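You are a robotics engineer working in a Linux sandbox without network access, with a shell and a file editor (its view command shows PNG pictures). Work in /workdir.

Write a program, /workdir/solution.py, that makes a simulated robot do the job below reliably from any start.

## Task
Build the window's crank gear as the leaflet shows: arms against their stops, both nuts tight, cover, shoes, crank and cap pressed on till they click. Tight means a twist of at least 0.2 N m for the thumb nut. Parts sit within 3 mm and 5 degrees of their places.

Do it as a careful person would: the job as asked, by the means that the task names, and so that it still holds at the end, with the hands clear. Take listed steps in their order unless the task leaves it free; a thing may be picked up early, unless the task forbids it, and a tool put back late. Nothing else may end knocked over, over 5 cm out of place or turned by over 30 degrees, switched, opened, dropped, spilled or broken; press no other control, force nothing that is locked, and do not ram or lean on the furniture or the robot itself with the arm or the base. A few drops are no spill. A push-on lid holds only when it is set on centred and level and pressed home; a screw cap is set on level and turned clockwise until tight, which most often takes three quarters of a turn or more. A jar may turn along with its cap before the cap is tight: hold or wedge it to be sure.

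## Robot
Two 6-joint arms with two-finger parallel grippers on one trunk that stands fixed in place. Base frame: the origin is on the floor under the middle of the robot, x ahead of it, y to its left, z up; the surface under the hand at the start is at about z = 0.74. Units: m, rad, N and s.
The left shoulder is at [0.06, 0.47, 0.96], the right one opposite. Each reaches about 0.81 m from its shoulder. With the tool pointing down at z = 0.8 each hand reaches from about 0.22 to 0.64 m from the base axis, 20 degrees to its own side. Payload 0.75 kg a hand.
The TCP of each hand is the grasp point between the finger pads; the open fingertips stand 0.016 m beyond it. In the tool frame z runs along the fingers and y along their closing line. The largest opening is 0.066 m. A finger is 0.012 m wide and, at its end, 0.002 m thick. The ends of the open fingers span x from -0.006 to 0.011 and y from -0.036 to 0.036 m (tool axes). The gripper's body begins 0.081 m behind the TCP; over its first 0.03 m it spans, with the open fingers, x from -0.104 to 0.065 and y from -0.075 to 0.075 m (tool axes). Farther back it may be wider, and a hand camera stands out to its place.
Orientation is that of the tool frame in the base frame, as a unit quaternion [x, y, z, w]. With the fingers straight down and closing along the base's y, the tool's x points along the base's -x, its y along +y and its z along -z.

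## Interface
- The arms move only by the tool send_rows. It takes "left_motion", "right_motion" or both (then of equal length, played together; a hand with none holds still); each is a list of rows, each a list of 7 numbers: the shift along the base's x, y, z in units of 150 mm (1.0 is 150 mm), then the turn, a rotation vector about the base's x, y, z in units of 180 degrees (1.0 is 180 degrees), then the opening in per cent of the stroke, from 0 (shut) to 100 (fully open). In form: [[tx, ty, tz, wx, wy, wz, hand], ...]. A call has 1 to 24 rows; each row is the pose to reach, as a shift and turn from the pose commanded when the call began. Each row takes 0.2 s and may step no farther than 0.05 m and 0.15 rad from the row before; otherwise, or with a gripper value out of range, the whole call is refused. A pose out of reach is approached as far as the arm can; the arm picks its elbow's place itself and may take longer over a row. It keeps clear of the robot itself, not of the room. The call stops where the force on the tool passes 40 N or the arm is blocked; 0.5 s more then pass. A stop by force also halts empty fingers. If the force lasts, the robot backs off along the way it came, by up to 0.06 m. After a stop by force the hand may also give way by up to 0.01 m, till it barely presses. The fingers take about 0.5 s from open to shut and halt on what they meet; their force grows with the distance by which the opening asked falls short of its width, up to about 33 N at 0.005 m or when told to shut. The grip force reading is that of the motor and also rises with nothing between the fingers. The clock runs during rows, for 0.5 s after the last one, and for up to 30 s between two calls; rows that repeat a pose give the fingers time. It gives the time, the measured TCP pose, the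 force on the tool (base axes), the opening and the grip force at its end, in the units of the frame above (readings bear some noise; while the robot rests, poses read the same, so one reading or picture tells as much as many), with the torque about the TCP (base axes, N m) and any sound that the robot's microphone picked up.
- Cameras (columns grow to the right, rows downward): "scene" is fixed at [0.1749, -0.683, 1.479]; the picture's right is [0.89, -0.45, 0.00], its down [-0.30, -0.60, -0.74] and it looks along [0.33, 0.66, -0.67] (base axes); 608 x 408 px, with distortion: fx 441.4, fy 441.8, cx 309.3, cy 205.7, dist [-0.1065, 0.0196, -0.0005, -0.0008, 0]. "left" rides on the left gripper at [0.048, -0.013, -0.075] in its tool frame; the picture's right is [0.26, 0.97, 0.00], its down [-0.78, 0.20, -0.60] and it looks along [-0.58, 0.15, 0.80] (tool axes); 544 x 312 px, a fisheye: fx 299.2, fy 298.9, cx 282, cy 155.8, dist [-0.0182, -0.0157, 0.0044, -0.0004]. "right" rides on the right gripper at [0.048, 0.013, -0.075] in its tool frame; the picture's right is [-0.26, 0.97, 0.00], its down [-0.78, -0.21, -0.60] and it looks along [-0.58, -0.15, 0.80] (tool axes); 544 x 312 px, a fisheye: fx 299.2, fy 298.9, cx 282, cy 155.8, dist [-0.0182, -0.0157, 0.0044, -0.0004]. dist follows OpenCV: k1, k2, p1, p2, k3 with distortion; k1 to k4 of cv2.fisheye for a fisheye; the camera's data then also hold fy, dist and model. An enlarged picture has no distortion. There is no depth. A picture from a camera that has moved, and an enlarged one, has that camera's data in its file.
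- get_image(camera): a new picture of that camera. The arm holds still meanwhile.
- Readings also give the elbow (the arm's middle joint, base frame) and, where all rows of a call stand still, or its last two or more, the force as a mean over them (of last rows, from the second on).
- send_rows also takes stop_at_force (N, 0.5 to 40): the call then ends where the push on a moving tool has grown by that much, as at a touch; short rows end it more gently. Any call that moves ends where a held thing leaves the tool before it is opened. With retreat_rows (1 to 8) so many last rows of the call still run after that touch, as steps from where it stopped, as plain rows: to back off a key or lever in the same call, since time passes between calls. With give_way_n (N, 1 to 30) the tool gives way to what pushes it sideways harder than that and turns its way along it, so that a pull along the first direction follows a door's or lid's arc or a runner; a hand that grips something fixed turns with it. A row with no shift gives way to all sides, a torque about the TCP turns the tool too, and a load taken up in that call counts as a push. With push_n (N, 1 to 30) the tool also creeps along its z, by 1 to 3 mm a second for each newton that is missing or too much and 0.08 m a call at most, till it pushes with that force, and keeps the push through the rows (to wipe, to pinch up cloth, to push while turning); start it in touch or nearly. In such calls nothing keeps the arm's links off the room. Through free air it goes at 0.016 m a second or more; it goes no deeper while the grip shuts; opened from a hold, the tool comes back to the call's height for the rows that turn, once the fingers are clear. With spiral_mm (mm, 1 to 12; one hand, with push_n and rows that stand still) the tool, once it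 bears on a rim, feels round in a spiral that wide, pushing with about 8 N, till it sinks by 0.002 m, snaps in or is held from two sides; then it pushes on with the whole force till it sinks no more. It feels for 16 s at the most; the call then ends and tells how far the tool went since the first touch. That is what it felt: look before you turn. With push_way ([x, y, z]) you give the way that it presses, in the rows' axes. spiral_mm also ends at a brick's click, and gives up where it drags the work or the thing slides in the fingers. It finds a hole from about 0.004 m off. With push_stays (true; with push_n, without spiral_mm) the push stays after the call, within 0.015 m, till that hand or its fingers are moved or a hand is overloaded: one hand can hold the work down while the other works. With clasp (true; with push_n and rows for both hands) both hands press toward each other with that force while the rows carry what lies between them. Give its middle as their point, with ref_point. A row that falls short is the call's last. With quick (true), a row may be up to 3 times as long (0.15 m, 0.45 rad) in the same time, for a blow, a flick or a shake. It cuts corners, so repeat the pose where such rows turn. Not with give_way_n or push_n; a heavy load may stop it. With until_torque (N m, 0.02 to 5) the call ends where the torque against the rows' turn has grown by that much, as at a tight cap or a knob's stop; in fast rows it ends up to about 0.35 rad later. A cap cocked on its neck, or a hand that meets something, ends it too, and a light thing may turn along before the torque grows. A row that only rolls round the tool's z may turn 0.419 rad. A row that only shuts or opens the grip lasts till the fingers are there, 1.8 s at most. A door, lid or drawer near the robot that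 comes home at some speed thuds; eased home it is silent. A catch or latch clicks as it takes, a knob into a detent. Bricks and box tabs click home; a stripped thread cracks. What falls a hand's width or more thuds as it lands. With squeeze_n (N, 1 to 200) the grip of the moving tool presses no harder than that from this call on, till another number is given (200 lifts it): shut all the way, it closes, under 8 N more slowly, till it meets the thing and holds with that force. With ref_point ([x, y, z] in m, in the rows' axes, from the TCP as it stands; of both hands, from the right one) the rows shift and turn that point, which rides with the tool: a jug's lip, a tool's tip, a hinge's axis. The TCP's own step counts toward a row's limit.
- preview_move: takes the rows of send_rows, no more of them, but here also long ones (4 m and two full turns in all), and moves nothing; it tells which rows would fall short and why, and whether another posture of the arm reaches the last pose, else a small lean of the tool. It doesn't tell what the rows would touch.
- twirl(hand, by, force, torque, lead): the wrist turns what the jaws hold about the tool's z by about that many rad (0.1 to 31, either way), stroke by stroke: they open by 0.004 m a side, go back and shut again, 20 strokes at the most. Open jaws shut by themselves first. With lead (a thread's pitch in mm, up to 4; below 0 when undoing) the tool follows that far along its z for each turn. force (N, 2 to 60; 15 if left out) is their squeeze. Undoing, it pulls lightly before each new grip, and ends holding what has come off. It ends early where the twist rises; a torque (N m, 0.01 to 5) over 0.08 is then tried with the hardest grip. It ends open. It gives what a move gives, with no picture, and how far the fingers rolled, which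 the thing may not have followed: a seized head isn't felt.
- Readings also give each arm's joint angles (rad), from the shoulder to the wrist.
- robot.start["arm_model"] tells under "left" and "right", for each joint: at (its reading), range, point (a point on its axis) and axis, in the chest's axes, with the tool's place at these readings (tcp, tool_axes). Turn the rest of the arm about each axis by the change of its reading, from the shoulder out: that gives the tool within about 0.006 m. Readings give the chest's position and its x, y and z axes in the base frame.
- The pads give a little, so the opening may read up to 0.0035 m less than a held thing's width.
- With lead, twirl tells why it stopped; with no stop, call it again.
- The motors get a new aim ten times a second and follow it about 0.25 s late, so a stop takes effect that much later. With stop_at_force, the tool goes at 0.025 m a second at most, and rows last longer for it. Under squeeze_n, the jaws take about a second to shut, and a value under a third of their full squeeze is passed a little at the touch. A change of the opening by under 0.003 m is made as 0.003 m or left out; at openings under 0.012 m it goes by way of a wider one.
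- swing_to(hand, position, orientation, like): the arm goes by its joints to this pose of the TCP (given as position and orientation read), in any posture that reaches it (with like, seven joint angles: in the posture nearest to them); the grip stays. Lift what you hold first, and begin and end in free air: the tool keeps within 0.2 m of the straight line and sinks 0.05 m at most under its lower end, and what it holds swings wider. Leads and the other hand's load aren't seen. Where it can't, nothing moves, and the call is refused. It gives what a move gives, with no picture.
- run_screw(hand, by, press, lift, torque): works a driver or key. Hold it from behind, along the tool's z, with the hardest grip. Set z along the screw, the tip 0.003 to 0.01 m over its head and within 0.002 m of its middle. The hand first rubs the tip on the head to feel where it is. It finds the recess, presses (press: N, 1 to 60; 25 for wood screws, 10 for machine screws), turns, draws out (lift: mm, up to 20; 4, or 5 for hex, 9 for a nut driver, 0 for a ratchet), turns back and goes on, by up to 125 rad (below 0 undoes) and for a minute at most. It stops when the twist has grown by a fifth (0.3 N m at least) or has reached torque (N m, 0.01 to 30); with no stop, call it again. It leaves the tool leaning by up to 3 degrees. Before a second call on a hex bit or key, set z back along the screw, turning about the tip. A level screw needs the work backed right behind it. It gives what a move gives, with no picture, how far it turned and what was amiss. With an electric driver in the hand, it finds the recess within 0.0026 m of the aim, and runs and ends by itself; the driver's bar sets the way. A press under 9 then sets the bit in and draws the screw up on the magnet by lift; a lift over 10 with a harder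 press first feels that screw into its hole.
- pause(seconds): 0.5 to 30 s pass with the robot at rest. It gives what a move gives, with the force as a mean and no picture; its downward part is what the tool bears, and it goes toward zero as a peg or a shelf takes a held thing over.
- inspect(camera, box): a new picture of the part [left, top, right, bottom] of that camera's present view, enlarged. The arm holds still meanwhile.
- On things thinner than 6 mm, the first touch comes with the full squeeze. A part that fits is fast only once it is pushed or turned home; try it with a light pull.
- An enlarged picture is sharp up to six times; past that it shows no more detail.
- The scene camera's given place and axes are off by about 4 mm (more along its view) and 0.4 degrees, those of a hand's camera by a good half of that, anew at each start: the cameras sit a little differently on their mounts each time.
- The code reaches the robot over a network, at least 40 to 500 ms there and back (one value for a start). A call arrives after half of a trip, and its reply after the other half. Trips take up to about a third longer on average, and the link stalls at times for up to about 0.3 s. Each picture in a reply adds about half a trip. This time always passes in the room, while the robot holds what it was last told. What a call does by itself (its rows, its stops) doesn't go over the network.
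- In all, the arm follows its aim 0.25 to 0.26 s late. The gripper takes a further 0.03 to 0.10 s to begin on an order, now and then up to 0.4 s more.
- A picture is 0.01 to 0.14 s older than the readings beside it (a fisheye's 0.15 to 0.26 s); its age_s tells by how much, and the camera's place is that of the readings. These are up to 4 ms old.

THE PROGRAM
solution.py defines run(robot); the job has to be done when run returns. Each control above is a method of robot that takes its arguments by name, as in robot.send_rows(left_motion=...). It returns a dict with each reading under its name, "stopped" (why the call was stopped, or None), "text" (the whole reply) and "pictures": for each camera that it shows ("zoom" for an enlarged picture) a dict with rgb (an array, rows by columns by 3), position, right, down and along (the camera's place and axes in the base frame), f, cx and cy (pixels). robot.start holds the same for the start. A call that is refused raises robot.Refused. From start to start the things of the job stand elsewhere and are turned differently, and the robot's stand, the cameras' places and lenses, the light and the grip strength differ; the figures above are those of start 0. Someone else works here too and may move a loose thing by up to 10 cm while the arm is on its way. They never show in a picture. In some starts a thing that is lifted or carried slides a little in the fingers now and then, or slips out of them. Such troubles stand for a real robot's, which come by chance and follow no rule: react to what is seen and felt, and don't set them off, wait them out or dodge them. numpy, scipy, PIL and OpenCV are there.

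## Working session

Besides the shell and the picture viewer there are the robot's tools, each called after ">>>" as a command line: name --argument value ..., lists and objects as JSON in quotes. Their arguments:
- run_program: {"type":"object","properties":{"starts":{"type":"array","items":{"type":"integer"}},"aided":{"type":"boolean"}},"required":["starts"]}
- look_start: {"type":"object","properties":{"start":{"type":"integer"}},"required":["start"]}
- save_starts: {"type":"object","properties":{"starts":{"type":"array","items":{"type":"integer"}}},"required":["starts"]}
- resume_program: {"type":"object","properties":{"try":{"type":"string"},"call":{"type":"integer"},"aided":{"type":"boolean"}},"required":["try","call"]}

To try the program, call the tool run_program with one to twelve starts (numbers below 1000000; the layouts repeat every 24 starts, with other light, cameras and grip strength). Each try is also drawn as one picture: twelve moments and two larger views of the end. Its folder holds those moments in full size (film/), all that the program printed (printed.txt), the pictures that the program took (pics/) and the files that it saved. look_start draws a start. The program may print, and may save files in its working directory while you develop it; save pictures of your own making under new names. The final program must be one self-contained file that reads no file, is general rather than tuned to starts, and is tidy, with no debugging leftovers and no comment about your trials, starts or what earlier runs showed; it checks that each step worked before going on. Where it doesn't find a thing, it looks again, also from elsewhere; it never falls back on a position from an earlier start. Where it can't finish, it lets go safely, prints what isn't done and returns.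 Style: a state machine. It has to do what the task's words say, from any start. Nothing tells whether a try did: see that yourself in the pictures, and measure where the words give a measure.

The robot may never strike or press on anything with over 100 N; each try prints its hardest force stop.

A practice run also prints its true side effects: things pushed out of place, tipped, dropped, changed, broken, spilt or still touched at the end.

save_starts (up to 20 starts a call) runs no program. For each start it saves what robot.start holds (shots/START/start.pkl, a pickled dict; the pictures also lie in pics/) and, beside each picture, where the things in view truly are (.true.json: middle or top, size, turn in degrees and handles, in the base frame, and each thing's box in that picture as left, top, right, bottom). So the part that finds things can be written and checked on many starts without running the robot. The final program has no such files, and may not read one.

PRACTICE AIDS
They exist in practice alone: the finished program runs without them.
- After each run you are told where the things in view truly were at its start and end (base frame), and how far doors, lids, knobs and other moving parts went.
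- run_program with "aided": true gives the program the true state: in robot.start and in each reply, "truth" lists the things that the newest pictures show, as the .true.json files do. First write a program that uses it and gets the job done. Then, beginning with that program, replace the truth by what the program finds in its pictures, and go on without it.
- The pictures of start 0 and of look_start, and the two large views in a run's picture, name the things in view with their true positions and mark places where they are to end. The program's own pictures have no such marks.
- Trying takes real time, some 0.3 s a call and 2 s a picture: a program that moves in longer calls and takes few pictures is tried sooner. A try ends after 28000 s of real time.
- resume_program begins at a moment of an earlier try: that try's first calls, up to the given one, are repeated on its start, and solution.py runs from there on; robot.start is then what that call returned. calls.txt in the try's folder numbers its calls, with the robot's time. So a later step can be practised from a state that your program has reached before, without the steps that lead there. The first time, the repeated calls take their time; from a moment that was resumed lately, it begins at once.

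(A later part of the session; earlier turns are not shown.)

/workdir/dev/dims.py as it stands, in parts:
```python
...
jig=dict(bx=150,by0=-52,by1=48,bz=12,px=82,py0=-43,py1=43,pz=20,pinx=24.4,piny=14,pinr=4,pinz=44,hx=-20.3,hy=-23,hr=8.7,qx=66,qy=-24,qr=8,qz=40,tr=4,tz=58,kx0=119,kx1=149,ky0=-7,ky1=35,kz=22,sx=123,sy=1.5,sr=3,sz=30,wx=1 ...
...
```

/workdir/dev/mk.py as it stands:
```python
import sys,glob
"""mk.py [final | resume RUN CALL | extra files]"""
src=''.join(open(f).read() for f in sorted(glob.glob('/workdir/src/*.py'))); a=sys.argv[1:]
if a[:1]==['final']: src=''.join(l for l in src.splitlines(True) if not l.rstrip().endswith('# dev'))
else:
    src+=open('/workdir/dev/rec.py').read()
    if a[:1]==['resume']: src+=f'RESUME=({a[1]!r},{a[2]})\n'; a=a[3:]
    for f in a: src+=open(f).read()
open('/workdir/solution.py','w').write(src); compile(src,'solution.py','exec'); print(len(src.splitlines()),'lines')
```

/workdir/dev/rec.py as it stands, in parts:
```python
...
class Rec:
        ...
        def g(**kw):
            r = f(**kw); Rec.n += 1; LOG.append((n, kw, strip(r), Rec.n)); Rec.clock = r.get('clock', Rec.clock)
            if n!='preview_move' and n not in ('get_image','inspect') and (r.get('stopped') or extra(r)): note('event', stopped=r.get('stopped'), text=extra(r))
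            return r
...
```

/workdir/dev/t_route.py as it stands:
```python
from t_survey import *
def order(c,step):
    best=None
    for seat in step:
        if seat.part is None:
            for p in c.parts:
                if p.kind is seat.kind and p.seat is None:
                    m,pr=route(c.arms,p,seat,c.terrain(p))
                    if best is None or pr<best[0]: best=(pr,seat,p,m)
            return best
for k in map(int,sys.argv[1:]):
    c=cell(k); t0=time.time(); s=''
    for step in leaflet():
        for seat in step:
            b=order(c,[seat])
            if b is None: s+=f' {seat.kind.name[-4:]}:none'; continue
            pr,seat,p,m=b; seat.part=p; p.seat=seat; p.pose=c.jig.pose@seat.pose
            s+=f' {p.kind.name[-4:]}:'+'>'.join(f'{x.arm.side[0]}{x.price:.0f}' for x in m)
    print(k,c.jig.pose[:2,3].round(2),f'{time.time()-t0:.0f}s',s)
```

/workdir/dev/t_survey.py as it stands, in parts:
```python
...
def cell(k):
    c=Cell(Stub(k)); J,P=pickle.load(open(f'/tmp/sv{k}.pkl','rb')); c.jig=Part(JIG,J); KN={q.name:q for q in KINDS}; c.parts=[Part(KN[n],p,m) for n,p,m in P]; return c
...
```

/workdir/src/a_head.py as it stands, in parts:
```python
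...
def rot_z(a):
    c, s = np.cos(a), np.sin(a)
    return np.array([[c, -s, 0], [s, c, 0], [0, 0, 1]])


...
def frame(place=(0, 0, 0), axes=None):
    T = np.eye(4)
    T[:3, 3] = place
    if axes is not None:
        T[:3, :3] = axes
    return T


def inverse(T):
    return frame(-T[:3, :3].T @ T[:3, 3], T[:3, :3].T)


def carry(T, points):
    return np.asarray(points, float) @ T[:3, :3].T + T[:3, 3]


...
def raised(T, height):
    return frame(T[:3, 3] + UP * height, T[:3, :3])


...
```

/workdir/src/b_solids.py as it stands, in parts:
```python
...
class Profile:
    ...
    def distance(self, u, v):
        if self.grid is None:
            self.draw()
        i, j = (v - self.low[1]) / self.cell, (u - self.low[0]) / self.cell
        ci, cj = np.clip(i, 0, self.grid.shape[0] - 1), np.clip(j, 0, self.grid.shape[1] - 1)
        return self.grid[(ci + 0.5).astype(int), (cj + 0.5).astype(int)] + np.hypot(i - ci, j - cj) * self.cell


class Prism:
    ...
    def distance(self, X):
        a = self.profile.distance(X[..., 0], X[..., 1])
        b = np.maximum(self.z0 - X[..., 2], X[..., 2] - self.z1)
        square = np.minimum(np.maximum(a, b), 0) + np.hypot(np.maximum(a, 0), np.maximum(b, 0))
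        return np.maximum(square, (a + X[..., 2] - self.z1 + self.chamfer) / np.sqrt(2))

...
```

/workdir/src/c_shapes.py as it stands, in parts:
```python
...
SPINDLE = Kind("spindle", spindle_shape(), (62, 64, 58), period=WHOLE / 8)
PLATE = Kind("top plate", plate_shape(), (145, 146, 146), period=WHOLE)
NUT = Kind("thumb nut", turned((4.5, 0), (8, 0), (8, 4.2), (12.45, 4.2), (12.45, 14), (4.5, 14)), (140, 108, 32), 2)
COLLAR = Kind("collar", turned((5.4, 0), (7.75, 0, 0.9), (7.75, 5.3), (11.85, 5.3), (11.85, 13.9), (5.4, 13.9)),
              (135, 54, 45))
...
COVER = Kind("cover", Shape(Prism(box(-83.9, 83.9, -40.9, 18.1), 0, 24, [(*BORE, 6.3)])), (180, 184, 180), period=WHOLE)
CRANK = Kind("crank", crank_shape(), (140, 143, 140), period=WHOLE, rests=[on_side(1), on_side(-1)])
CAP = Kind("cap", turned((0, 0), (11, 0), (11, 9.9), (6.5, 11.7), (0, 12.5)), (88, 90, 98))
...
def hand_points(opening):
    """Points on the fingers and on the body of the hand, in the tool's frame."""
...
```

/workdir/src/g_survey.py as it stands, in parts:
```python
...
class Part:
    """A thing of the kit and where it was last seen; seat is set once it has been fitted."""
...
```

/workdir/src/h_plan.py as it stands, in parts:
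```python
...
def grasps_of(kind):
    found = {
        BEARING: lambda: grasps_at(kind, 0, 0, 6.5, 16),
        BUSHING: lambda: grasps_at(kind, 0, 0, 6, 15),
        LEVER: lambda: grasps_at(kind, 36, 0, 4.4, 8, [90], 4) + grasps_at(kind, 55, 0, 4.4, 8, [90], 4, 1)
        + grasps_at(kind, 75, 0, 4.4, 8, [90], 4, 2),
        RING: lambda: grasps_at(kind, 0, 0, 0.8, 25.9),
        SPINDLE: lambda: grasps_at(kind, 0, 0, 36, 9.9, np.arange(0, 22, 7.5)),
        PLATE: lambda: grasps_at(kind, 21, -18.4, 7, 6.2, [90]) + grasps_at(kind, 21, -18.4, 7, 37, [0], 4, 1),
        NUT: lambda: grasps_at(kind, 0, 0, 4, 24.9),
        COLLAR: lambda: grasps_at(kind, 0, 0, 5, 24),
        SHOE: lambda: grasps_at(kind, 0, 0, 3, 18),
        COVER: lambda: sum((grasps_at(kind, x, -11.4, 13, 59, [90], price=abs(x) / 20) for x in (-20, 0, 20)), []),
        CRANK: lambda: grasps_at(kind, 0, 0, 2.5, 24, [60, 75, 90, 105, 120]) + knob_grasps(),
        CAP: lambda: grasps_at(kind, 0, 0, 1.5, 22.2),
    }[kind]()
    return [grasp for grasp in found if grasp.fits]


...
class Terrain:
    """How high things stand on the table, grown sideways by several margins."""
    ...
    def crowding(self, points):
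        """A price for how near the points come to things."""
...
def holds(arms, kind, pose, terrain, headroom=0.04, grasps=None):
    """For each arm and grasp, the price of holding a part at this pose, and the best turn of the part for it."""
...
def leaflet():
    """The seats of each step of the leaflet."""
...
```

```bash
cd /workdir && cat src/d_camera.py src/g_survey.py dev/t_survey.py
```

```text
# ---------------------------------------------------------------- pictures

class View:
    """One picture with its lens; pose is the camera's frame (right, down, along) in the base frame."""

    def __init__(self, picture):
        self.rgb = np.ascontiguousarray(picture["rgb"])
        u, _, v = np.linalg.svd(np.array([picture[k] for k in ("right", "down", "along")], float).T)
        self.pose = frame(picture["position"], u @ v)
        self.focal = np.array([picture["f"], picture.get("fy", picture["f"])])
        self.centre = np.array([picture["cx"], picture["cy"]])
        self.model, self.dist = picture.get("model"), picture.get("dist")
        self.size = np.array(self.rgb.shape[1::-1])
        self.tones = cv2.GaussianBlur(self.rgb.astype(np.float32), (0, 0), 0.6)
        self.gain = 8 / np.sqrt(cv2.GaussianBlur(self.tones.mean(2), (0, 0), 4) + 12)
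        self.blockers = []

    def pixels(self, X):
        """Pixels of points given in the camera's frame."""
        k = self.dist
        if self.model == "fisheye":
            r = np.hypot(X[..., 0], X[..., 1]) + 1e-12
            t = np.minimum(np.arctan2(r, X[..., 2]), 1.5)
            s = t * t
            flat = X[..., :2] * (t * (1 + s * (k[0] + s * (k[1] + s * (k[2] + s * k[3])))) / r)[..., None]
        else:
            flat = X[..., :2] / np.maximum(X[..., 2:], 1e-4)
            if self.model is not None:
                x, y = flat[..., 0], flat[..., 1]
                s = np.minimum(x * x + y * y, 1.5)
                gain = 1 + s * (k[0] + s * (k[1] + s * k[4]))
                flat = np.stack([x * gain + 2 * k[2] * x * y + k[3] * (s + 2 * x * x),
                                 y * gain + 2 * k[3] * x * y + k[2] * (s + 2 * y * y)], -1)
        return flat * self.focal + self.centre

    def project(self, X):
        return self.pixels(carry(inverse(self.pose), X))

    def scale_at(self, point):
        """Pixels per metre at a point."""
        return self.focal[0] / norm(point - self.pose[:3, 3])

    def shows(self, pixels, border=3):
        return ((pixels > border) & (pixels < self.size - 1 - border)).all(-1)

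    def hidden(self, X, bodies):
        """Which base-frame points lie behind one of the (shape, pose) bodies or the hand's own fingers."""
        hidden, eye = np.zeros(len(X), bool), self.pose[:3, 3]
        way = unit(X - eye)
        for shape, pose in [*bodies, *((s, self.pose @ T) for s, T in self.blockers)]:
            middle = carry(pose, shape.middle) - eye
            near = np.flatnonzero((norm(np.cross(way, middle)) < shape.radius) & ~hidden)
            if len(near):
                back = inverse(pose)
                hidden[near] = shape.hides(carry(back, X[near]), carry(back, eye))
        return hidden

    def outline(self, shape, pose, others=(), most=500):
        """The shape's visible edge points and their tangents, in its own frame."""
        P, T = shape.edges(carry(inverse(pose), self.pose[:3, 3]))
        X = carry(pose, P)
        if X[:, 2].min() < TABLE + 0.006:
            X[:, 2] = np.maximum(X[:, 2], X[:, 2].min() + MAT)
        P = carry(inverse(pose), X)
        keep = np.flatnonzero(self.shows(self.project(X)))
        keep = keep[~self.hidden(X[keep], [(shape, pose), *others])]
        if len(keep) > most:
            keep = keep[np.linspace(0, len(keep) - 1, most).astype(int)]
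        return P[keep], T[keep]

    def trace(self, seen, P, T):
        """Pixels and picture normals of edge points; seen is the shape's frame in the camera's."""
        pixels = self.pixels(carry(seen, P))
        along = unit(self.pixels(carry(seen, P + 1e-4 * T)) - pixels)
        return pixels, np.stack([along[..., 1], -along[..., 0]], -1)

    def steps(self, pixels, normals, reach):
        """Colour steps along each normal: their offsets (px) and strengths, the four strongest."""
        s = np.arange(-reach - 1.5, reach + 1.6, 0.5)
        along = np.c_[-normals[:, 1], normals[:, 0]]
        strip = sum(sample(self.tones, (pixels + k * along)[:, None] + s[:, None] * normals[:, None])
                    for k in (-1, 0, 1)) / 3
        slope = norm(strip[:, 2:] - strip[:, :-2]) * sample(self.gain, pixels[:, None]) / np.sqrt(3)
        a, b, c = slope[:, :-2], slope[:, 1:-1], slope[:, 2:]
        strength = np.where((b > a) & (b >= c), b, 0)
        offset = s[2:-2] + 0.25 * (a - c) / np.minimum(a - 2 * b + c, -1e-6)
        best = np.argsort(-strength * np.exp(-0.5 * (s[2:-2] / reach) ** 2), 1)[:, :4]
        return np.take_along_axis(offset, best, 1), np.take_along_axis(strength, best, 1)


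def sample(image, pixels):
    pixels = np.asarray(pixels, np.float32)
    return cv2.remap(image, pixels[..., 0], pixels[..., 1], cv2.INTER_LINEAR, borderMode=cv2.BORDER_REPLICATE)


def match_steps(offsets, strengths, moved, width):
    """For edge points that have moved along their normals: what is left to go, and a weight."""
    rest = offsets - moved[:, None]
    faith = strengths ** 2 / (strengths ** 2 + 3.5 ** 2)
    fit = faith * np.exp(-0.5 * np.minimum(rest / width, 9) ** 2)
    best = np.argmax(fit * (strengths + 1e-3) ** 0.5, 1)[:, None]
    return np.take_along_axis(rest, best, 1)[:, 0], np.take_along_axis(fit, best, 1)[:, 0]


# ---------------------------------------------------------------- finding things on the table

BENCH = np.array([[0.2, -0.48], [0.8, 0.5]])


class Part:
    """A thing of the kit and where it was last seen; seat is set once it has been fitted."""

    def __init__(self, kind, pose, merit=0.0):
        self.kind, self.pose, self.merit, self.seat = kind, pose, merit, None

    @property
    def body(self):
        return self.kind.shape, self.pose

    @property
    def middle(self):
        return carry(self.pose, self.kind.shape.middle)

    def overlaps(self, other):
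        small, large = sorted((self, other), key=lambda part: part.kind.shape.radius)
        points = carry(inverse(large.pose) @ small.pose, thinned(small.kind.shape.cloud, 300))
        return (large.kind.shape.distance(points) < 1.5 * MM).mean() > 0.12


def level_doubt(shift, height, tilt, turn):
    return spreads(shift, shift, height, tilt, tilt, turn)


def colour_of(views, part):
    """The part's middle colour in the views that show it."""
    points = carry(part.pose, thinned(part.kind.shape.cloud, 400))
    found = []
    for view in views:
        pixels = view.project(points)
        found.append(sample(view.tones, pixels[None])[0][view.shows(pixels) & ~view.hidden(points, ())])
    found = np.vstack(found)
    return np.median(found, 0) if len(found) else np.zeros(3)


def colour_misfit(colour, wanted):
    """How unlike two colours are, in units of what light and shade can do."""
    ratio = np.log((colour + 12) / (wanted + 12))
    return np.hypot(norm(ratio - ratio.mean()) / 0.22, ratio.mean() / 0.45)


class Plan:
    """The table top as seen from straight above, put together from views that share one eye."""

    CELL = 1 * MM

    def __init__(self, views, region):
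        self.views, self.low, self.eye = views, region[0], views[0].pose[:3, 3]
        x, y = (np.arange(a, b, self.CELL) for a, b in region.T)
        ground = np.stack([*np.meshgrid(x, y), np.full((len(y), len(x)), TABLE)], -1)
        image, inside = np.zeros(ground.shape, np.float32), np.zeros(ground.shape[:2])
        for view in views:
            pixels = view.project(ground)
            depth = np.minimum(pixels, view.size - 1 - pixels).min(-1)
            better = depth > inside
            image[better], inside[better] = sample(view.tones, pixels)[better], depth[better]
        shown = cv2.erode((inside > 0).astype(np.float32), np.ones((7, 7)))[..., None]
        self.grain = {1: grain_of(image, 1.0) * shown, 2: cv2.pyrDown(grain_of(image, 1.6) * shown)}

    def flat(self, X):
        """Where points show on the table top."""
        return self.eye[:2] + (X - self.eye)[:, :2] * (self.eye[2] - TABLE) / (self.eye[2] - X[:, 2:])

    def erase(self, part):
        """Takes out the edges that this part accounts for."""
        spots = (self.flat(carry(part.pose, part.kind.shape.cloud)) - self.low) / self.CELL
        for step, grain in self.grain.items():
            mask = np.zeros(grain.shape[:2], np.uint8)
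            mask[tuple(np.clip((spots[:, ::-1] / step).round().astype(int), 0, np.array(mask.shape) - 1).T)] = 1
            grain[cv2.dilate(mask, np.ones((7 - 2 * step,) * 2)) > 0] = 0

    def stencil(self, shape, pose, cell):
        """The shape's edges as they would show in the plan, and the pixel of its origin."""
        eye = carry(inverse(pose), self.eye)
        P, T = shape.edges(eye)
        keep = thinned(np.arange(len(P)), 700)
        keep = keep[~shape.hides(P[keep], eye)]
        a, b = self.flat(carry(pose, P[keep])), self.flat(carry(pose, P[keep] + 1e-4 * T[keep]))
        spots = np.round((a - pose[:2, 3]) / cell).astype(int)
        corner = np.minimum(spots.min(0), 0)
        stencil = np.zeros((*(np.maximum(spots.max(0), 0) - corner + 1)[::-1], 2), np.float32)
        stencil[tuple((spots - corner).T[::-1])] = -doubled(unit(b - a))
        return stencil / norm(stencil).sum(), -corner

    def candidates(self, kind, most):
        """The places where the edges of this kind lie best on the plan's."""
        shape, found = kind.shape, []
        step = 2 if shape.radius > 0.042 else 1
        grain, cell = self.grain[step], step * self.CELL
        yaws = np.arange(0, kind.period, min(0.26, 0.008 / shape.radius)) if kind.period else [0]
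        size = np.array(grain.shape[1::-1])
        cuts = [np.linspace(0, n, 1 + int(np.ceil(n / min(170, 5 / shape.high[2])))).astype(int) for n in size]
        padded = np.pad(grain, ((200, 200), (200, 200), (0, 0)))
        for (x0, x1), (y0, y1) in itertools.product(*(list(zip(c, c[1:])) for c in cuts)):
            centre = np.r_[self.low + cell * np.array([x0 + x1, y0 + y1]) / 2, TABLE]
            for rest, yaw in itertools.product(kind.rests, yaws):
                turned = frame(axes=rot_z(yaw)) @ rest
                stencil, (u, v) = self.stencil(shape, frame(centre) @ turned, cell)
                h, w = stencil.shape[:2]
                window = padded[200 + y0 - v:199 + y1 - v + h, 200 + x0 - u:199 + x1 - u + w]
                score = cv2.matchTemplate(window, stencil, cv2.TM_CCORR)
                for i in peaks(score, 9)[:2 if kind.period else 8]:
                    place = self.low + cell * np.array([x0 + i % (x1 - x0), y0 + i // (x1 - x0)])
                    found.append(Part(kind, frame([*place, TABLE]) @ turned, score.flat[i]))
        return distinct(found, most)


def distinct(parts, most):
    """The best of these parts, leaving out those that lie as a better one does."""
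    kept = []
    for part in sorted(parts, key=lambda p: -p.merit):
        if not any(norm(part.middle - k.middle) < 0.008 and (part.pose[:3, :3] * k.pose[:3, :3]).sum() > 2.7 for k in kept):
            kept.append(part)
            if len(kept) == most:
                break
    return kept


def recognise(plan, kind, possible=lambda part: True):
    """The likeliest parts of a kind in the plan, best first."""
    found = []
    for part in itertools.islice(filter(possible, plan.candidates(kind, 80)), 12 if kind.period else 25):
        views = [v for v in plan.views if v.shows(v.project(part.middle), -0.5 * kind.shape.radius * v.scale_at(part.middle))]
        if views:
            misfit = colour_misfit(colour_of(views, part), kind.colour)
            if misfit < 4:
                doubt = level_doubt(0.004, 0.0003, 0.003, 0.1 if kind.period else 1e-4)
                fit = refine(views, kind.shape, part.pose, doubt, widths=(6, 4, 2.5, 1.6, 1.1, 1))
                found.append(Part(kind, fit.pose, 0.3 * part.merit + 0.7 * fit.score - 0.03 * misfit ** 2))
    return distinct(found, 6)
from lib import *
from dims import NAMES
N2={'bushing':BUSHING,'arm':LEVER,'ring':RING,'bearing':BEARING,'spindle':SPINDLE,'plate':PLATE,'collar':COLLAR,'shoe':SHOE,'nut':NUT,'cover':COVER,'crank':CRANK}
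def truth(k):
    return [(N2[NAMES[t['name']]],t) for t in json.load(open(f'/workdir/shots/{k}/pics/000_scene.true.json'))['things'] if t['name'] in NAMES]
def tiles(k):
    d,L=loadlog(f'010_start{k}'); return [logview(d,e) for e in L if e[0]=='inspect' and e[1]['camera']=='scene']
class Stub:
    def __init__(s,k): s.start=pickle.load(open(f'/workdir/shots/{k}/start.pkl','rb'))
    def get_image(s,camera):
        p=dict(s.e[2]['pictures'][camera]); p['rgb']=cv2.imread(s.e[2]['file'])[...,::-1]; return dict(pictures={camera:p})
def cell(k):
    c=Cell(Stub(k)); J,P=pickle.load(open(f'/tmp/sv{k}.pkl','rb')); c.jig=Part(JIG,J); KN={q.name:q for q in KINDS}; c.parts=[Part(KN[n],p,m) for n,p,m in P]; return c
if __name__=='__main__':
  for k in map(int,sys.argv[1:]):
    t0=time.time(); plan=Plan(tiles(k),BENCH); T=truth(k); c=Cell(Stub(k)); c.find_jig(plan); c.find_parts(plan); s=''
    for p in c.parts:
        d=min([norm(p.middle[:2]-t['centre'][:2]) for q,t in T if q is p.kind]+[9]); s+=f' {p.kind.name[-5:]}:{p.merit:.2f}'+('' if d<.02 else f'X{(p.middle-c.jig.pose[:3,3])[:2].round(2)}')
    print(k,len(c.parts),f'{time.time()-t0:.0f}s',s); pickle.dump((c.jig.pose,[(p.kind.name,p.pose,p.merit) for p in c.parts]),open(f'/tmp/sv{k}.pkl','wb'))
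```

```bash
cd /workdir/dev && cat > a_tmp.py <<'E'
from t_survey import *
for k in (0,4,7):
    c=cell(k)
    for step in leaflet():
        for seat in step:
            kind=seat.kind
            T=Terrain(c.jig,[p for p in c.parts if p.seat])
            if kind in (COLLAR,PLATE,COVER,CRANK,CAP,SPINDLE,NUT):
                for h in (0.0,0.04,seat.mouth+.025,0.07):
                    pr,_=holds(c.arms,kind,raised(c.jig.pose@seat.pose,seat.drop),T,h)
                    print(k,kind.name,round(h,3),[ (int(np.degrees(np.arccos(-g.pose[2,2]))),round(float(x),1)) for g,x in zip(grasps_of(kind),pr.min(0)) if x<30][:12])
            p=Part(kind,c.jig.pose@seat.pose); p.seat=seat; c.parts.append(p)
E
python a_tmp.py 2>&1 | cut -c1-200 | head -100
```

```text
0 spindle 0.0 [(25, 1.4), (17, 1.7), (24, 0.2), (29, 0.1), (35, 0.1), (40, 0.2), (45, 0.5), (50, 1.0), (25, 1.4), (17, 1.7), (24, 0.2), (29, 0.1)]
0 spindle 0.04 [(25, 1.4), (17, 1.7), (24, 0.2), (29, 0.1), (35, 0.1), (40, 0.2), (45, 0.5), (50, 1.0), (25, 1.4), (17, 1.7), (24, 0.2), (29, 0.1)]
0 spindle 0.037 [(25, 1.4), (17, 1.7), (24, 0.2), (29, 0.1), (35, 0.1), (40, 0.2), (45, 0.5), (50, 1.0), (25, 1.4), (17, 1.7), (24, 0.2), (29, 0.1)]
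0 spindle 0.07 [(25, 1.4), (17, 1.9), (24, 0.2), (29, 0.1), (35, 0.1), (40, 0.2), (45, 0.5), (50, 1.0), (25, 1.4), (17, 1.9), (24, 0.2), (29, 0.1)]
0 top plate 0.0 [(10, 3.2), (17, 1.0), (24, 0.3), (29, 0.3), (35, 0.4), (40, 0.6), (45, 0.8), (50, 1.1), (25, 0.7), (10, 3.3), (10, 3.6), (17, 1.6)]
0 top plate 0.04 [(10, 3.2), (17, 1.0), (24, 0.3), (29, 0.3), (35, 0.4), (40, 0.6), (45, 0.8), (50, 1.1), (25, 0.7), (10, 3.3), (10, 3.6), (17, 1.6)]
0 top plate 0.042 [(10, 3.2), (17, 1.0), (24, 0.3), (29, 0.3), (35, 0.4), (40, 0.6), (45, 0.8), (50, 1.1), (25, 0.7), (10, 3.3), (10, 3.6), (17, 1.6)]
0 top plate 0.07 [(17, 1.1), (24, 0.3), (29, 0.3), (35, 0.4), (40, 0.6), (45, 0.8), (50, 1.1), (25, 0.7), (10, 3.4), (10, 4.2), (17, 1.8), (24, 1.2)]
0 thumb nut 0.0 [(25, 0.7), (10, 1.1), (0, 1.9), (10, 0.3), (17, 0.3), (24, 0.3), (29, 0.3), (35, 0.4), (40, 1.0), (45, 1.2), (50, 1.3)]
0 thumb nut 0.04 [(25, 0.7), (10, 1.1), (0, 1.9), (10, 0.3), (17, 0.3), (24, 0.3), (29, 0.3), (35, 0.4), (40, 1.0), (45, 1.2), (50, 1.3)]
0 thumb nut 0.037 [(25, 0.7), (10, 1.1), (0, 1.9), (10, 0.3), (17, 0.3), (24, 0.3), (29, 0.3), (35, 0.4), (40, 1.0), (45, 1.2), (50, 1.3)]
0 thumb nut 0.07 [(25, 0.7), (10, 1.1), (0, 2.2), (10, 0.3), (17, 0.3), (24, 0.3), (29, 0.3), (35, 0.4), (40, 1.0), (45, 1.2), (50, 1.3)]
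0 thumb nut 0.0 [(25, 1.2), (10, 4.6), (10, 3.2), (17, 0.6), (24, 0.3), (29, 0.3), (35, 0.3), (40, 0.6), (45, 0.8), (50, 1.1)]
0 thumb nut 0.04 [(25, 1.2), (10, 4.6), (10, 3.2), (17, 0.6), (24, 0.3), (29, 0.3), (35, 0.3), (40, 0.6), (45, 0.8), (50, 1.1)]
0 thumb nut 0.037 [(25, 1.2), (10, 4.6), (10, 3.2), (17, 0.6), (24, 0.3), (29, 0.3), (35, 0.3), (40, 0.6), (45, 0.8), (50, 1.1)]
0 thumb nut 0.07 [(25, 1.2), (10, 4.6), (17, 0.8), (24, 0.3), (29, 0.3), (35, 0.3), (40, 0.6), (45, 0.8), (50, 1.1)]
0 collar 0.0 []
0 collar 0.04 []
0 collar 0.068 []
0 collar 0.07 []
0 cover 0.0 [(24, 3.1), (29, 1.3), (35, 0.7), (40, 0.6), (45, 0.6), (50, 0.9), (25, 2.8), (29, 3.8), (35, 1.9), (40, 1.1), (45, 0.9), (50, 0.9)]
0 cover 0.04 [(24, 3.1), (29, 1.3), (35, 0.7), (40, 0.6), (45, 0.6), (50, 0.9), (25, 2.8), (29, 3.8), (35, 1.9), (40, 1.1), (45, 0.9), (50, 0.9)]
0 cover 0.039 [(24, 3.1), (29, 1.3), (35, 0.7), (40, 0.6), (45, 0.6), (50, 0.9), (25, 2.8), (29, 3.8), (35, 1.9), (40, 1.1), (45, 0.9), (50, 0.9)]
0 cover 0.07 [(24, 3.7), (29, 1.3), (35, 0.7), (40, 0.6), (45, 0.6), (50, 0.9), (25, 2.8), (35, 1.9), (40, 1.1), (45, 0.9), (50, 0.9), (24, 1.5)]
0 crank 0.0 [(25, 5.2), (24, 2.0), (29, 1.0), (35, 0.7), (40, 0.7), (45, 0.9), (50, 1.2), (25, 2.1), (29, 2.7), (35, 1.5), (40, 1.1), (45, 1.0)]
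0 crank 0.04 [(25, 5.2), (24, 2.0), (29, 1.0), (35, 0.7), (40, 0.7), (45, 0.9), (50, 1.2), (25, 2.1), (29, 2.7), (35, 1.5), (40, 1.1), (45, 1.0)]
0 crank 0.037 [(25, 5.2), (24, 2.0), (29, 1.0), (35, 0.7), (40, 0.7), (45, 0.9), (50, 1.2), (25, 2.1), (29, 2.7), (35, 1.5), (40, 1.1), (45, 1.0)]
0 crank 0.07 [(24, 2.5), (29, 1.1), (35, 0.7), (40, 0.7), (45, 0.9), (50, 1.2), (25, 2.2), (29, 3.1), (35, 1.6), (40, 1.1), (45, 1.0), (50, 1.1)]
0 cap 0.0 [(25, 1.8), (17, 2.0), (24, 0.4), (29, 0.3), (35, 0.3), (40, 0.3), (45, 0.5), (50, 1.1)]
0 cap 0.04 [(25, 1.8), (17, 2.0), (24, 0.5), (29, 0.3), (35, 0.3), (40, 0.3), (45, 0.5), (50, 1.1)]
0 cap 0.032 [(25, 1.8), (17, 2.0), (24, 0.4), (29, 0.3), (35, 0.3), (40, 0.3), (45, 0.5), (50, 1.1)]
0 cap 0.07 [(25, 1.8), (17, 3.0), (24, 0.6), (29, 0.3), (35, 0.3), (40, 0.3), (45, 0.5), (50, 1.1)]
4 spindle 0.0 [(25, 0.7), (10, 2.1), (10, 0.7), (17, 0.0), (24, 0.0), (29, 0.1), (35, 0.1), (40, 0.4), (45, 0.2), (50, 0.5), (25, 0.7), (10, 2.1)]
4 spindle 0.04 [(25, 0.7), (10, 2.1), (10, 0.7), (17, 0.0), (24, 0.0), (29, 0.1), (35, 0.1), (40, 0.4), (45, 0.2), (50, 0.5), (25, 0.7), (10, 2.1)]
4 spindle 0.037 [(25, 0.7), (10, 2.1), (10, 0.7), (17, 0.0), (24, 0.0), (29, 0.1), (35, 0.1), (40, 0.4), (45, 0.2), (50, 0.5), (25, 0.7), (10, 2.1)]
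4 spindle 0.07 [(25, 0.7), (10, 2.1), (10, 0.9), (17, 0.0), (24, 0.0), (29, 0.1), (35, 0.1), (40, 0.4), (45, 0.2), (50, 0.5), (25, 0.7), (10, 2.1)]
4 top plate 0.0 [(0, 1.8), (10, 0.2), (17, 0.1), (24, 0.2), (29, 0.3), (35, 0.5), (40, 0.7), (45, 1.0), (50, 1.3), (25, 0.5), (10, 0.8), (0, 2.2)]
4 top plate 0.04 [(0, 1.8), (10, 0.2), (17, 0.1), (24, 0.2), (29, 0.3), (35, 0.5), (40, 0.7), (45, 1.0), (50, 1.3), (25, 0.5), (10, 0.8), (0, 2.2)]
4 top plate 0.042 [(0, 1.8), (10, 0.2), (17, 0.1), (24, 0.2), (29, 0.3), (35, 0.5), (40, 0.7), (45, 1.0), (50, 1.3), (25, 0.5), (10, 0.8), (0, 2.2)]
4 top plate 0.07 [(0, 2.1), (10, 0.4), (17, 0.1), (24, 0.2), (29, 0.3), (35, 0.5), (40, 0.7), (45, 1.0), (50, 1.3), (25, 0.5), (10, 0.8), (0, 2.2)]
4 thumb nut 0.0 [(25, 0.5), (10, 0.5), (0, 0.3), (10, 0.3), (17, 0.3), (24, 0.3), (29, 0.3), (35, 0.7), (40, 1.1), (45, 1.3), (50, 1.4)]
4 thumb nut 0.04 [(25, 0.5), (10, 0.5), (0, 0.4), (10, 0.3), (17, 0.3), (24, 0.3), (29, 0.3), (35, 0.7), (40, 1.1), (45, 1.3), (50, 1.4)]
4 thumb nut 0.037 [(25, 0.5), (10, 0.5), (0, 0.4), (10, 0.3), (17, 0.3), (24, 0.3), (29, 0.3), (35, 0.7), (40, 1.1), (45, 1.3), (50, 1.4)]
4 thumb nut 0.07 [(25, 0.5), (10, 0.5), (0, 0.4), (10, 0.3), (17, 0.3), (24, 0.3), (29, 0.3), (35, 0.7), (40, 1.1), (45, 1.3), (50, 1.4)]
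4 thumb nut 0.0 [(25, 1.5), (10, 7.1), (17, 1.2), (24, 0.4), (29, 0.4), (35, 0.3), (40, 0.3), (45, 0.6), (50, 1.1)]
4 thumb nut 0.04 [(25, 1.5), (17, 1.2), (24, 0.4), (29, 0.4), (35, 0.3), (40, 0.3), (45, 0.6), (50, 1.1)]
4 thumb nut 0.037 [(25, 1.5), (17, 1.2), (24, 0.4), (29, 0.4), (35, 0.3), (40, 0.3), (45, 0.6), (50, 1.1)]
4 thumb nut 0.07 [(25, 1.5), (17, 1.4), (24, 0.5), (29, 0.4), (35, 0.3), (40, 0.3), (45, 0.6), (50, 1.1)]
4 collar 0.0 []
4 collar 0.04 []
4 collar 0.068 []
4 collar 0.07 []
4 cover 0.0 [(10, 3.3), (17, 1.0), (24, 0.3), (29, 0.3), (35, 0.4), (40, 0.6), (45, 0.8), (50, 1.1), (25, 0.7), (10, 3.3), (10, 1.4), (17, 0.4)]
4 cover 0.04 [(10, 3.3), (17, 1.0), (24, 0.3), (29, 0.3), (35, 0.4), (40, 0.6), (45, 0.8), (50, 1.1), (25, 0.7), (10, 3.3), (10, 1.4), (17, 0.4)]
4 cover 0.039 [(10, 3.3), (17, 1.0), (24, 0.3), (29, 0.3), (35, 0.4), (40, 0.6), (45, 0.8), (50, 1.1), (25, 0.7), (10, 3.3), (10, 1.4), (17, 0.4)]
4 cover 0.07 [(17, 1.3), (24, 0.4), (29, 0.3), (35, 0.4), (40, 0.6), (45, 0.8), (50, 1.1), (25, 0.7), (10, 3.8), (10, 1.7), (17, 0.6), (24, 0.2)]
4 crank 0.0 [(10, 2.2), (17, 0.8), (24, 0.5), (29, 0.6), (35, 0.7), (40, 0.9), (45, 1.1), (50, 1.4), (25, 1.0), (10, 2.6), (45, 4.0), (50, 2.7)]
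4 crank 0.04 [(10, 2.2), (17, 0.8), (24, 0.5), (29, 0.6), (35, 0.7), (40, 0.9), (45, 1.1), (50, 1.4), (25, 1.0), (10, 2.6), (45, 4.0), (50, 2.7)]
4 crank 0.037 [(10, 2.2), (17, 0.8), (24, 0.5), (29, 0.6), (35, 0.7), (40, 0.9), (45, 1.1), (50, 1.4), (25, 1.0), (10, 2.6), (45, 4.0), (50, 2.7)]
4 crank 0.07 [(10, 3.2), (17, 1.1), (24, 0.5), (29, 0.6), (35, 0.7), (40, 0.9), (45, 1.1), (50, 1.4), (25, 1.0), (10, 3.0), (45, 4.0), (50, 2.7)]
4 cap 0.0 [(25, 1.0), (10, 2.6), (10, 1.2), (17, 0.3), (24, 0.3), (29, 0.3), (35, 0.3), (40, 0.5), (45, 0.3), (50, 0.5)]
4 cap 0.04 [(25, 1.0), (10, 2.6), (10, 1.2), (17, 0.3), (24, 0.3), (29, 0.3), (35, 0.3), (40, 0.5), (45, 0.3), (50, 0.5)]
4 cap 0.032 [(25, 1.0), (10, 2.6), (10, 1.2), (17, 0.3), (24, 0.3), (29, 0.3), (35, 0.3), (40, 0.5), (45, 0.3), (50, 0.5)]
4 cap 0.07 [(25, 1.0), (10, 2.8), (10, 1.8), (17, 0.4), (24, 0.3), (29, 0.3), (35, 0.3), (40, 0.5), (45, 0.3), (50, 0.5)]
7 spindle 0.0 [(25, 0.5), (10, 1.4), (0, 3.3), (10, 0.1), (17, 0.0), (24, 0.0), (29, 0.1), (35, 0.3), (40, 0.6), (45, 0.8), (50, 0.7), (25, 0.5)]
7 spindle 0.04 [(25, 0.5), (10, 1.4), (0, 3.3), (10, 0.2), (17, 0.0), (24, 0.0), (29, 0.1), (35, 0.3), (40, 0.6), (45, 0.8), (50, 0.7), (25, 0.5)]
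7 spindle 0.037 [(25, 0.5), (10, 1.4), (0, 3.3), (10, 0.1), (17, 0.0), (24, 0.0), (29, 0.1), (35, 0.3), (40, 0.6), (45, 0.8), (50, 0.7), (25, 0.5)]
7 spindle 0.07 [(25, 0.5), (10, 1.5), (0, 3.9), (10, 0.3), (17, 0.0), (24, 0.0), (29, 0.1), (35, 0.3), (40, 0.6), (45, 0.8), (50, 0.7), (25, 0.5)]
7 top plate 0.0 [(25, 4.9), (10, 5.1), (40, 2.9), (45, 1.8), (50, 1.4), (17, 1.7), (24, 4.5), (10, 6.0), (17, 2.3), (24, 1.3), (29, 1.2), (35, 1.4)]
7 top plate 0.04 [(25, 4.9), (10, 5.1), (40, 2.9), (45, 1.8), (50, 1.4), (17, 1.7), (24, 4.5), (17, 2.3), (24, 1.3), (29, 1.2), (35, 1.4), (40, 1.5)]
7 top plate 0.042 [(25, 4.9), (10, 5.1), (40, 2.9), (45, 1.8), (50, 1.4), (17, 1.7), (24, 4.5), (17, 2.3), (24, 1.3), (29, 1.2), (35, 1.4), (40, 1.5)]
7 top plate 0.07 [(25, 4.9), (40, 2.9), (45, 1.8), (50, 1.4), (17, 1.8), (24, 4.6), (17, 2.5), (24, 1.4), (29, 1.2), (35, 1.4), (40, 1.5), (45, 1.1)]
7 thumb nut 0.0 [(25, 2.0), (17, 2.7), (24, 0.5), (29, 0.3), (35, 0.3), (40, 0.3), (45, 0.8), (50, 1.2)]
7 thumb nut 0.04 [(25, 2.0), (17, 2.7), (24, 0.5), (29, 0.3), (35, 0.3), (40, 0.3), (45, 0.8), (50, 1.2)]
7 thumb nut 0.037 [(25, 2.0), (17, 2.7), (24, 0.5), (29, 0.3), (35, 0.3), (40, 0.3), (45, 0.8), (50, 1.2)]
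7 thumb nut 0.07 [(25, 2.0), (17, 3.1), (24, 0.7), (29, 0.3), (35, 0.3), (40, 0.3), (45, 0.8), (50, 1.2)]
7 thumb nut 0.0 [(25, 0.6), (10, 0.6), (0, 0.6), (10, 0.3), (17, 0.3), (24, 0.3), (29, 0.3), (35, 0.5), (40, 1.1), (45, 1.2), (50, 1.4)]
7 thumb nut 0.04 [(25, 0.6), (10, 0.6), (0, 0.6), (10, 0.3), (17, 0.3), (24, 0.3), (29, 0.3), (35, 0.5), (40, 1.1), (45, 1.2), (50, 1.4)]
7 thumb nut 0.037 [(25, 0.6), (10, 0.6), (0, 0.6), (10, 0.3), (17, 0.3), (24, 0.3), (29, 0.3), (35, 0.5), (40, 1.1), (45, 1.2), (50, 1.4)]
7 thumb nut 0.07 [(25, 0.6), (10, 0.6), (0, 0.8), (10, 0.3), (17, 0.3), (24, 0.3), (29, 0.3), (35, 0.5), (40, 1.1), (45, 1.2), (50, 1.4)]
7 collar 0.0 []
7 collar 0.04 []
7 collar 0.068 []
7 collar 0.07 []
7 cover 0.0 [(25, 0.6), (10, 1.8), (0, 6.9), (10, 1.3), (17, 0.4), (24, 0.2), (29, 0.3), (35, 0.4), (40, 0.6), (45, 0.9), (50, 1.1), (25, 0.7)]
7 cover 0.04 [(25, 0.6), (10, 1.8), (10, 1.3), (17, 0.4), (24, 0.2), (29, 0.3), (35, 0.4), (40, 0.6), (45, 0.9), (50, 1.1), (25, 0.7), (10, 3.3)]
7 cover 0.039 [(25, 0.6), (10, 1.8), (10, 1.3), (17, 0.4), (24, 0.2), (29, 0.3), (35, 0.4), (40, 0.6), (45, 0.9), (50, 1.1), (25, 0.7), (10, 3.3)]
7 cover 0.07 [(25, 0.6), (10, 1.8), (10, 1.7), (17, 0.5), (24, 0.2), (29, 0.3), (35, 0.4), (40, 0.6), (45, 0.9), (50, 1.1), (25, 0.7), (10, 3.8)]
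7 crank 0.0 [(25, 0.9), (10, 1.6), (0, 4.4), (0, 4.6), (10, 1.0), (17, 0.5), (24, 0.5), (29, 0.6), (35, 0.7), (40, 0.9), (45, 1.2), (50, 1.4)]
7 crank 0.04 [(25, 0.9), (10, 1.6), (0, 4.4), (10, 1.0), (17, 0.5), (24, 0.5), (29, 0.6), (35, 0.7), (40, 0.9), (45, 1.2), (50, 1.4), (25, 1.2)]
7 crank 0.037 [(25, 0.9), (10, 1.6), (0, 4.4), (10, 1.0), (17, 0.5), (24, 0.5), (29, 0.6), (35, 0.7), (40, 0.9), (45, 1.2), (50, 1.4), (25, 1.2)]
7 crank 0.07 [(25, 0.9), (10, 1.7), (10, 1.5), (17, 0.6), (24, 0.5), (29, 0.6), (35, 0.7), (40, 0.9), (45, 1.2), (50, 1.4), (25, 1.2), (10, 1.8)]
7 cap 0.0 [(25, 0.8), (10, 1.7), (0, 4.7), (10, 0.5), (17, 0.3), (24, 0.3), (29, 0.3), (35, 0.3), (40, 0.5), (45, 0.5), (50, 0.4)]
7 cap 0.04 [(25, 0.8), (10, 1.7), (0, 5.9), (10, 0.6), (17, 0.3), (24, 0.3), (29, 0.3), (35, 0.3), (40, 0.5), (45, 0.5), (50, 0.4)]
7 cap 0.032 [(25, 0.8), (10, 1.7), (0, 4.7), (10, 0.5), (17, 0.3), (24, 0.3), (29, 0.3), (35, 0.3), (40, 0.5), (45, 0.5), (50, 0.4)]
7 cap 0.07 [(25, 0.8), (10, 1.7), (10, 0.8), (17, 0.3), (24, 0.3), (29, 0.3), (35, 0.3), (40, 0.5), (45, 0.6), (50, 0.4)]
```

```bash
cd /workdir/dev && cat > a_tmp.py <<'E'
from t_survey import *
c=cell(0); done=[]
for step in leaflet():
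    for seat in step:
        kind=seat.kind
        if kind is COLLAR:
            T=Terrain(c.jig,done)
            for g in grasps_of(kind)[3:9:2]:
                for yaw in np.radians([-60,-45,-30,-15,0,15,30,45,60]):
                    tool=frame((c.jig.pose@seat.pose)[:3,3],rot_z(yaw))@g.pose
                    out=[]
                    for w in (g.width,g.width+.004,g.width+.008,g.opening):
                        X=carry(tool,hand_points(w)); d=[(p.kind.name,p.kind.shape.distance(carry(inverse(p.pose),X)).min()) for p in done]; m=min(d,key=lambda t:t[1]); out.append(f'{m[0]}:{m[1]*1e3:.1f}/{T.crowding(X):.0f}')
                    print(int(np.degrees(np.arccos(-g.pose[2,2]))),int(np.degrees(yaw)),out)
        p=Part(kind,c.jig.pose@seat.pose); p.seat=seat; done.append(p)
E
python a_tmp.py 2>&1 | cut -c1-200 | head -30
```

```text
10 -59 ['top plate:-0.3/1000', 'top plate:-0.3/1000', 'top plate:-0.3/1000', 'top plate:-0.3/1000']
10 -45 ['top plate:-0.3/1000', 'top plate:-0.3/1000', 'top plate:-0.3/1000', 'top plate:-0.3/1000']
10 -29 ['top plate:-0.3/1000', 'top plate:-0.3/1000', 'top plate:-0.3/1000', 'top plate:-0.3/1000']
10 -14 ['top plate:-0.3/1000', 'top plate:-0.3/1000', 'top plate:-0.3/1000', 'top plate:-0.3/1000']
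10 0 ['top plate:-0.3/1000', 'top plate:-0.3/1000', 'top plate:-0.3/1000', 'top plate:-0.3/1000']
10 14 ['top plate:-0.3/1000', 'top plate:-0.3/1000', 'top plate:-0.3/1000', 'top plate:-0.3/1000']
10 29 ['top plate:-0.3/1000', 'top plate:-0.3/1000', 'top plate:-0.3/1000', 'top plate:-0.3/1000']
10 45 ['top plate:-0.3/1000', 'top plate:-0.3/1000', 'top plate:-0.3/1000', 'top plate:-0.3/1000']
10 59 ['top plate:-0.3/1000', 'top plate:-0.3/1000', 'top plate:-0.3/1000', 'top plate:-0.3/1000']
24 -59 ['top plate:-0.3/1000', 'top plate:-0.3/1000', 'top plate:-0.3/1000', 'top plate:-0.3/1000']
24 -45 ['top plate:-0.3/1000', 'top plate:-0.3/1000', 'top plate:-0.3/1000', 'top plate:-0.3/1000']
24 -29 ['top plate:-0.3/1000', 'top plate:-0.3/1000', 'top plate:-0.3/1000', 'top plate:-0.3/1000']
24 -14 ['top plate:-0.3/1000', 'top plate:-0.3/1000', 'top plate:-0.3/1000', 'top plate:-0.3/1000']
24 0 ['top plate:-0.3/1000', 'top plate:-0.3/1000', 'top plate:-0.3/1000', 'top plate:-0.3/1000']
24 14 ['top plate:-0.3/1000', 'top plate:-0.3/1000', 'top plate:-0.3/1000', 'top plate:-0.3/1000']
24 29 ['top plate:-0.3/1000', 'top plate:-0.3/1000', 'top plate:-0.3/1000', 'top plate:-0.3/1000']
24 45 ['top plate:-0.3/1000', 'top plate:-0.3/1000', 'top plate:-0.3/1000', 'top plate:-1.0/1000']
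24 59 ['top plate:-0.3/1000', 'top plate:-0.3/1000', 'top plate:-0.3/1000', 'top plate:-0.3/1000']
35 -59 ['top plate:-0.3/1000', 'top plate:-0.3/1000', 'top plate:-0.3/1000', 'top plate:-0.3/1000']
35 -45 ['top plate:-0.3/1000', 'top plate:-0.3/1000', 'top plate:-0.3/1000', 'top plate:-0.3/1000']
35 -29 ['top plate:-0.3/1000', 'top plate:-0.3/1000', 'top plate:-0.3/1000', 'top plate:-0.3/1000']
35 -14 ['top plate:-0.3/1000', 'top plate:-0.3/1000', 'top plate:-0.3/1000', 'top plate:-0.3/1000']
35 0 ['top plate:-0.3/1000', 'top plate:-0.3/1000', 'top plate:-0.3/1000', 'top plate:-0.3/1000']
35 14 ['top plate:-0.3/1000', 'top plate:-0.3/1000', 'top plate:-0.3/1000', 'top plate:-0.3/1000']
35 29 ['top plate:-0.3/1000', 'top plate:-0.3/1000', 'top plate:-0.3/1000', 'top plate:-0.4/1000']
35 45 ['top plate:-0.3/1000', 'top plate:-0.3/1000', 'top plate:-0.6/1000', 'top plate:-2.0/1000']
35 59 ['top plate:-0.3/1000', 'top plate:-0.3/1000', 'top plate:-0.3/1000', 'top plate:-0.3/1000']
```

```bash
cd /workdir && sed -i 's/COLLAR: lambda: grasps_at(kind, 0, 0, 5, 24),/COLLAR: lambda: grasps_at(kind, 0, 0, 7.3, 23.7, play=4.5),/' src/h_plan.py && cd dev && python t_route.py 0 4 && cd .. && python dev/mk.py
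```

```text
0 [ 0.53 -0.03] 5s  ring:r1 hing:r1 hing:l2  arm:r1  arm:r1>l3 ring:r1 ring:l2 ndle:l2 late:r1  nut:r0  nut:l1 llar:l2 shoe:r1 shoe:r9>l1 over:r2 rank:l6 cap:l1
4 [ 0.54 -0.09] 3s  ring:r0 hing:r1 hing:r1  arm:r1  arm:r5 ring:r2 ring:r6 ndle:l2 late:r2  nut:r0  nut:r1 llar:r0 shoe:r0 shoe:r9 over:r1 rank:r2 cap:r1
1767 lines
```

>>> run_program --starts '[0,4]'

```text
start 0: the program ran to its end; ended at 268 s after 170 calls; force stops 0; side effects: none; picture: runs/018_start0/film.png
truly, at the start (base frame, m): pivot bushing middle [0.626, 0.18, 0.749], turned 168.0 degrees; toothed window arm middle [0.328, -0.254, 0.746], turned -95.0 degrees; spacer ring middle [0.632, -0.302, 0.744], turned -59.0 degrees; pivot bushing middle [0.451, -0.109, 0.749], turned 104.0 degrees; toothed window arm middle [0.455, -0.262, 0.746], turned -77.0 degrees; spacer ring middle [0.406, -0.116, 0.744], turned -100.0 degrees; bronze foot bearing middle [0.423, 0.126, 0.746], turned 40.0 degrees; pinion spindle middle [0.632, 0.024, 0.776], turned -155.0 degrees; gear top plate middle [0.316, 0.164, 0.748], turned -114.0 degrees; spindle collar middle [0.417, 0.205, 0.747], turned -23.0 degrees; track shoe middle [0.644, -0.164, 0.746], turned -63.0 degrees; thumb nut middle [0.434, 0.022, 0.747], turned 13.0 degrees; track shoe middle [0.704, -0.32, 0.746], turned 6.0 degrees; thumb nut middle [0.475, -0.021, 0.747], turned 173.0 degrees; gear cover middle [0.323, -0.061, 0.752], turned -86.0 degrees; spare window crank middle [0.471, 0.209, 0.755], turned -103.0 degrees
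truly, at the end (base frame, m): pivot bushing middle [0.626, 0.18, 0.749], turned 168.0 degrees; toothed window arm middle [0.328, -0.254, 0.746], turned -95.0 degrees; spacer ring middle [0.632, -0.302, 0.744], turned -59.0 degrees; pivot bushing middle [0.451, -0.109, 0.749], turned 104.0 degrees; toothed window arm middle [0.455, -0.262, 0.746], turned -77.0 degrees; spacer ring middle [0.406, -0.116, 0.744], turned -100.0 degrees; bronze foot bearing middle [0.517, -0.018, 0.758], turned 45.0 degrees; pinion spindle middle [0.632, 0.024, 0.776], turned -155.0 degrees; gear top plate middle [0.316, 0.164, 0.748], turned -114.0 degrees; spindle collar middle [0.417, 0.205, 0.747], turned -23.0 degrees; track shoe middle [0.644, -0.164, 0.746], turned -63.0 degrees; thumb nut middle [0.434, 0.022, 0.747], turned 13.0 degrees; track shoe middle [0.704, -0.32, 0.746], turned 6.0 degrees; thumb nut middle [0.475, -0.021, 0.747], turned 173.0 degrees; gear cover middle [0.323, -0.061, 0.752], turned -86.0 degrees; spare window crank middle [0.471, 0.209, 0.755], turned -103.0 degrees
the bearing does not go in
no bearing is to be seen
no bearing is to be seen
no bearing is to be seen

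start 4: the program ran to its end; ended at 503 s after 351 calls; force stops 0; side effects: none; picture: runs/018_start4/film.png
truly, at the start (base frame, m): pivot bushing middle [0.388, -0.007, 0.749], turned -136.0 degrees; toothed window arm middle [0.323, -0.287, 0.746], turned -86.0 degrees; spacer ring middle [0.678, -0.279, 0.744], turned 118.0 degrees; pivot bushing middle [0.433, 0.002, 0.749], turned 16.0 degrees; toothed window arm middle [0.436, -0.286, 0.746], turned -93.0 degrees; spacer ring middle [0.266, -0.114, 0.744], turned -93.0 degrees; bronze foot bearing middle [0.394, -0.137, 0.746], turned 120.0 degrees; pinion spindle middle [0.458, 0.195, 0.776], turned 43.0 degrees; gear top plate middle [0.36, 0.177, 0.748], turned -90.0 degrees; spindle collar middle [0.436, -0.134, 0.747], turned -57.0 degrees; track shoe middle [0.564, -0.278, 0.746], turned -117.0 degrees; thumb nut middle [0.421, -0.069, 0.747], turned 4.0 degrees; track shoe middle [0.686, -0.35, 0.746], turned -63.0 degrees; thumb nut middle [0.478, -0.081, 0.747], turned -46.0 degrees; gear cover middle [0.328, -0.099, 0.752], turned -90.0 degrees; spare window crank middle [0.422, 0.118, 0.755], turned -86.0 degrees
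truly, at the end (base frame, m): pivot bushing middle [0.553, -0.065, 0.771], turned -143.0 degrees; toothed window arm middle [0.555, -0.159, 0.777], turned -89.0 degrees; spacer ring middle [0.678, -0.279, 0.744], turned 118.0 degrees; pivot bushing middle [0.553, -0.113, 0.771], turned -14.0 degrees; toothed window arm middle [0.54, -0.157, 0.769], turned -108.0 degrees; spacer ring middle [0.266, -0.114, 0.744], turned -93.0 degrees; bronze foot bearing middle [0.516, -0.069, 0.758], turned 108.0 degrees; pinion spindle middle [0.458, 0.195, 0.776], turned 43.0 degrees; gear top plate middle [0.36, 0.177, 0.748], turned -90.0 degrees; spindle collar middle [0.436, -0.134, 0.747], turned -57.0 degrees; track shoe middle [0.564, -0.278, 0.746], turned -117.0 degrees; thumb nut middle [0.421, -0.069, 0.747], turned 4.0 degrees; track shoe middle [0.686, -0.35, 0.746], turned -63.0 degrees; thumb nut middle [0.478, -0.081, 0.747], turned -46.0 degrees; gear cover middle [0.328, -0.099, 0.752], turned -90.0 degrees; spare window crank middle [0.422, 0.118, 0.755], turned -86.0 degrees
the toothed arm slipped out of the fingers
the toothed arm does not go in
no toothed arm is to be seen
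no toothed arm is to be seen
```

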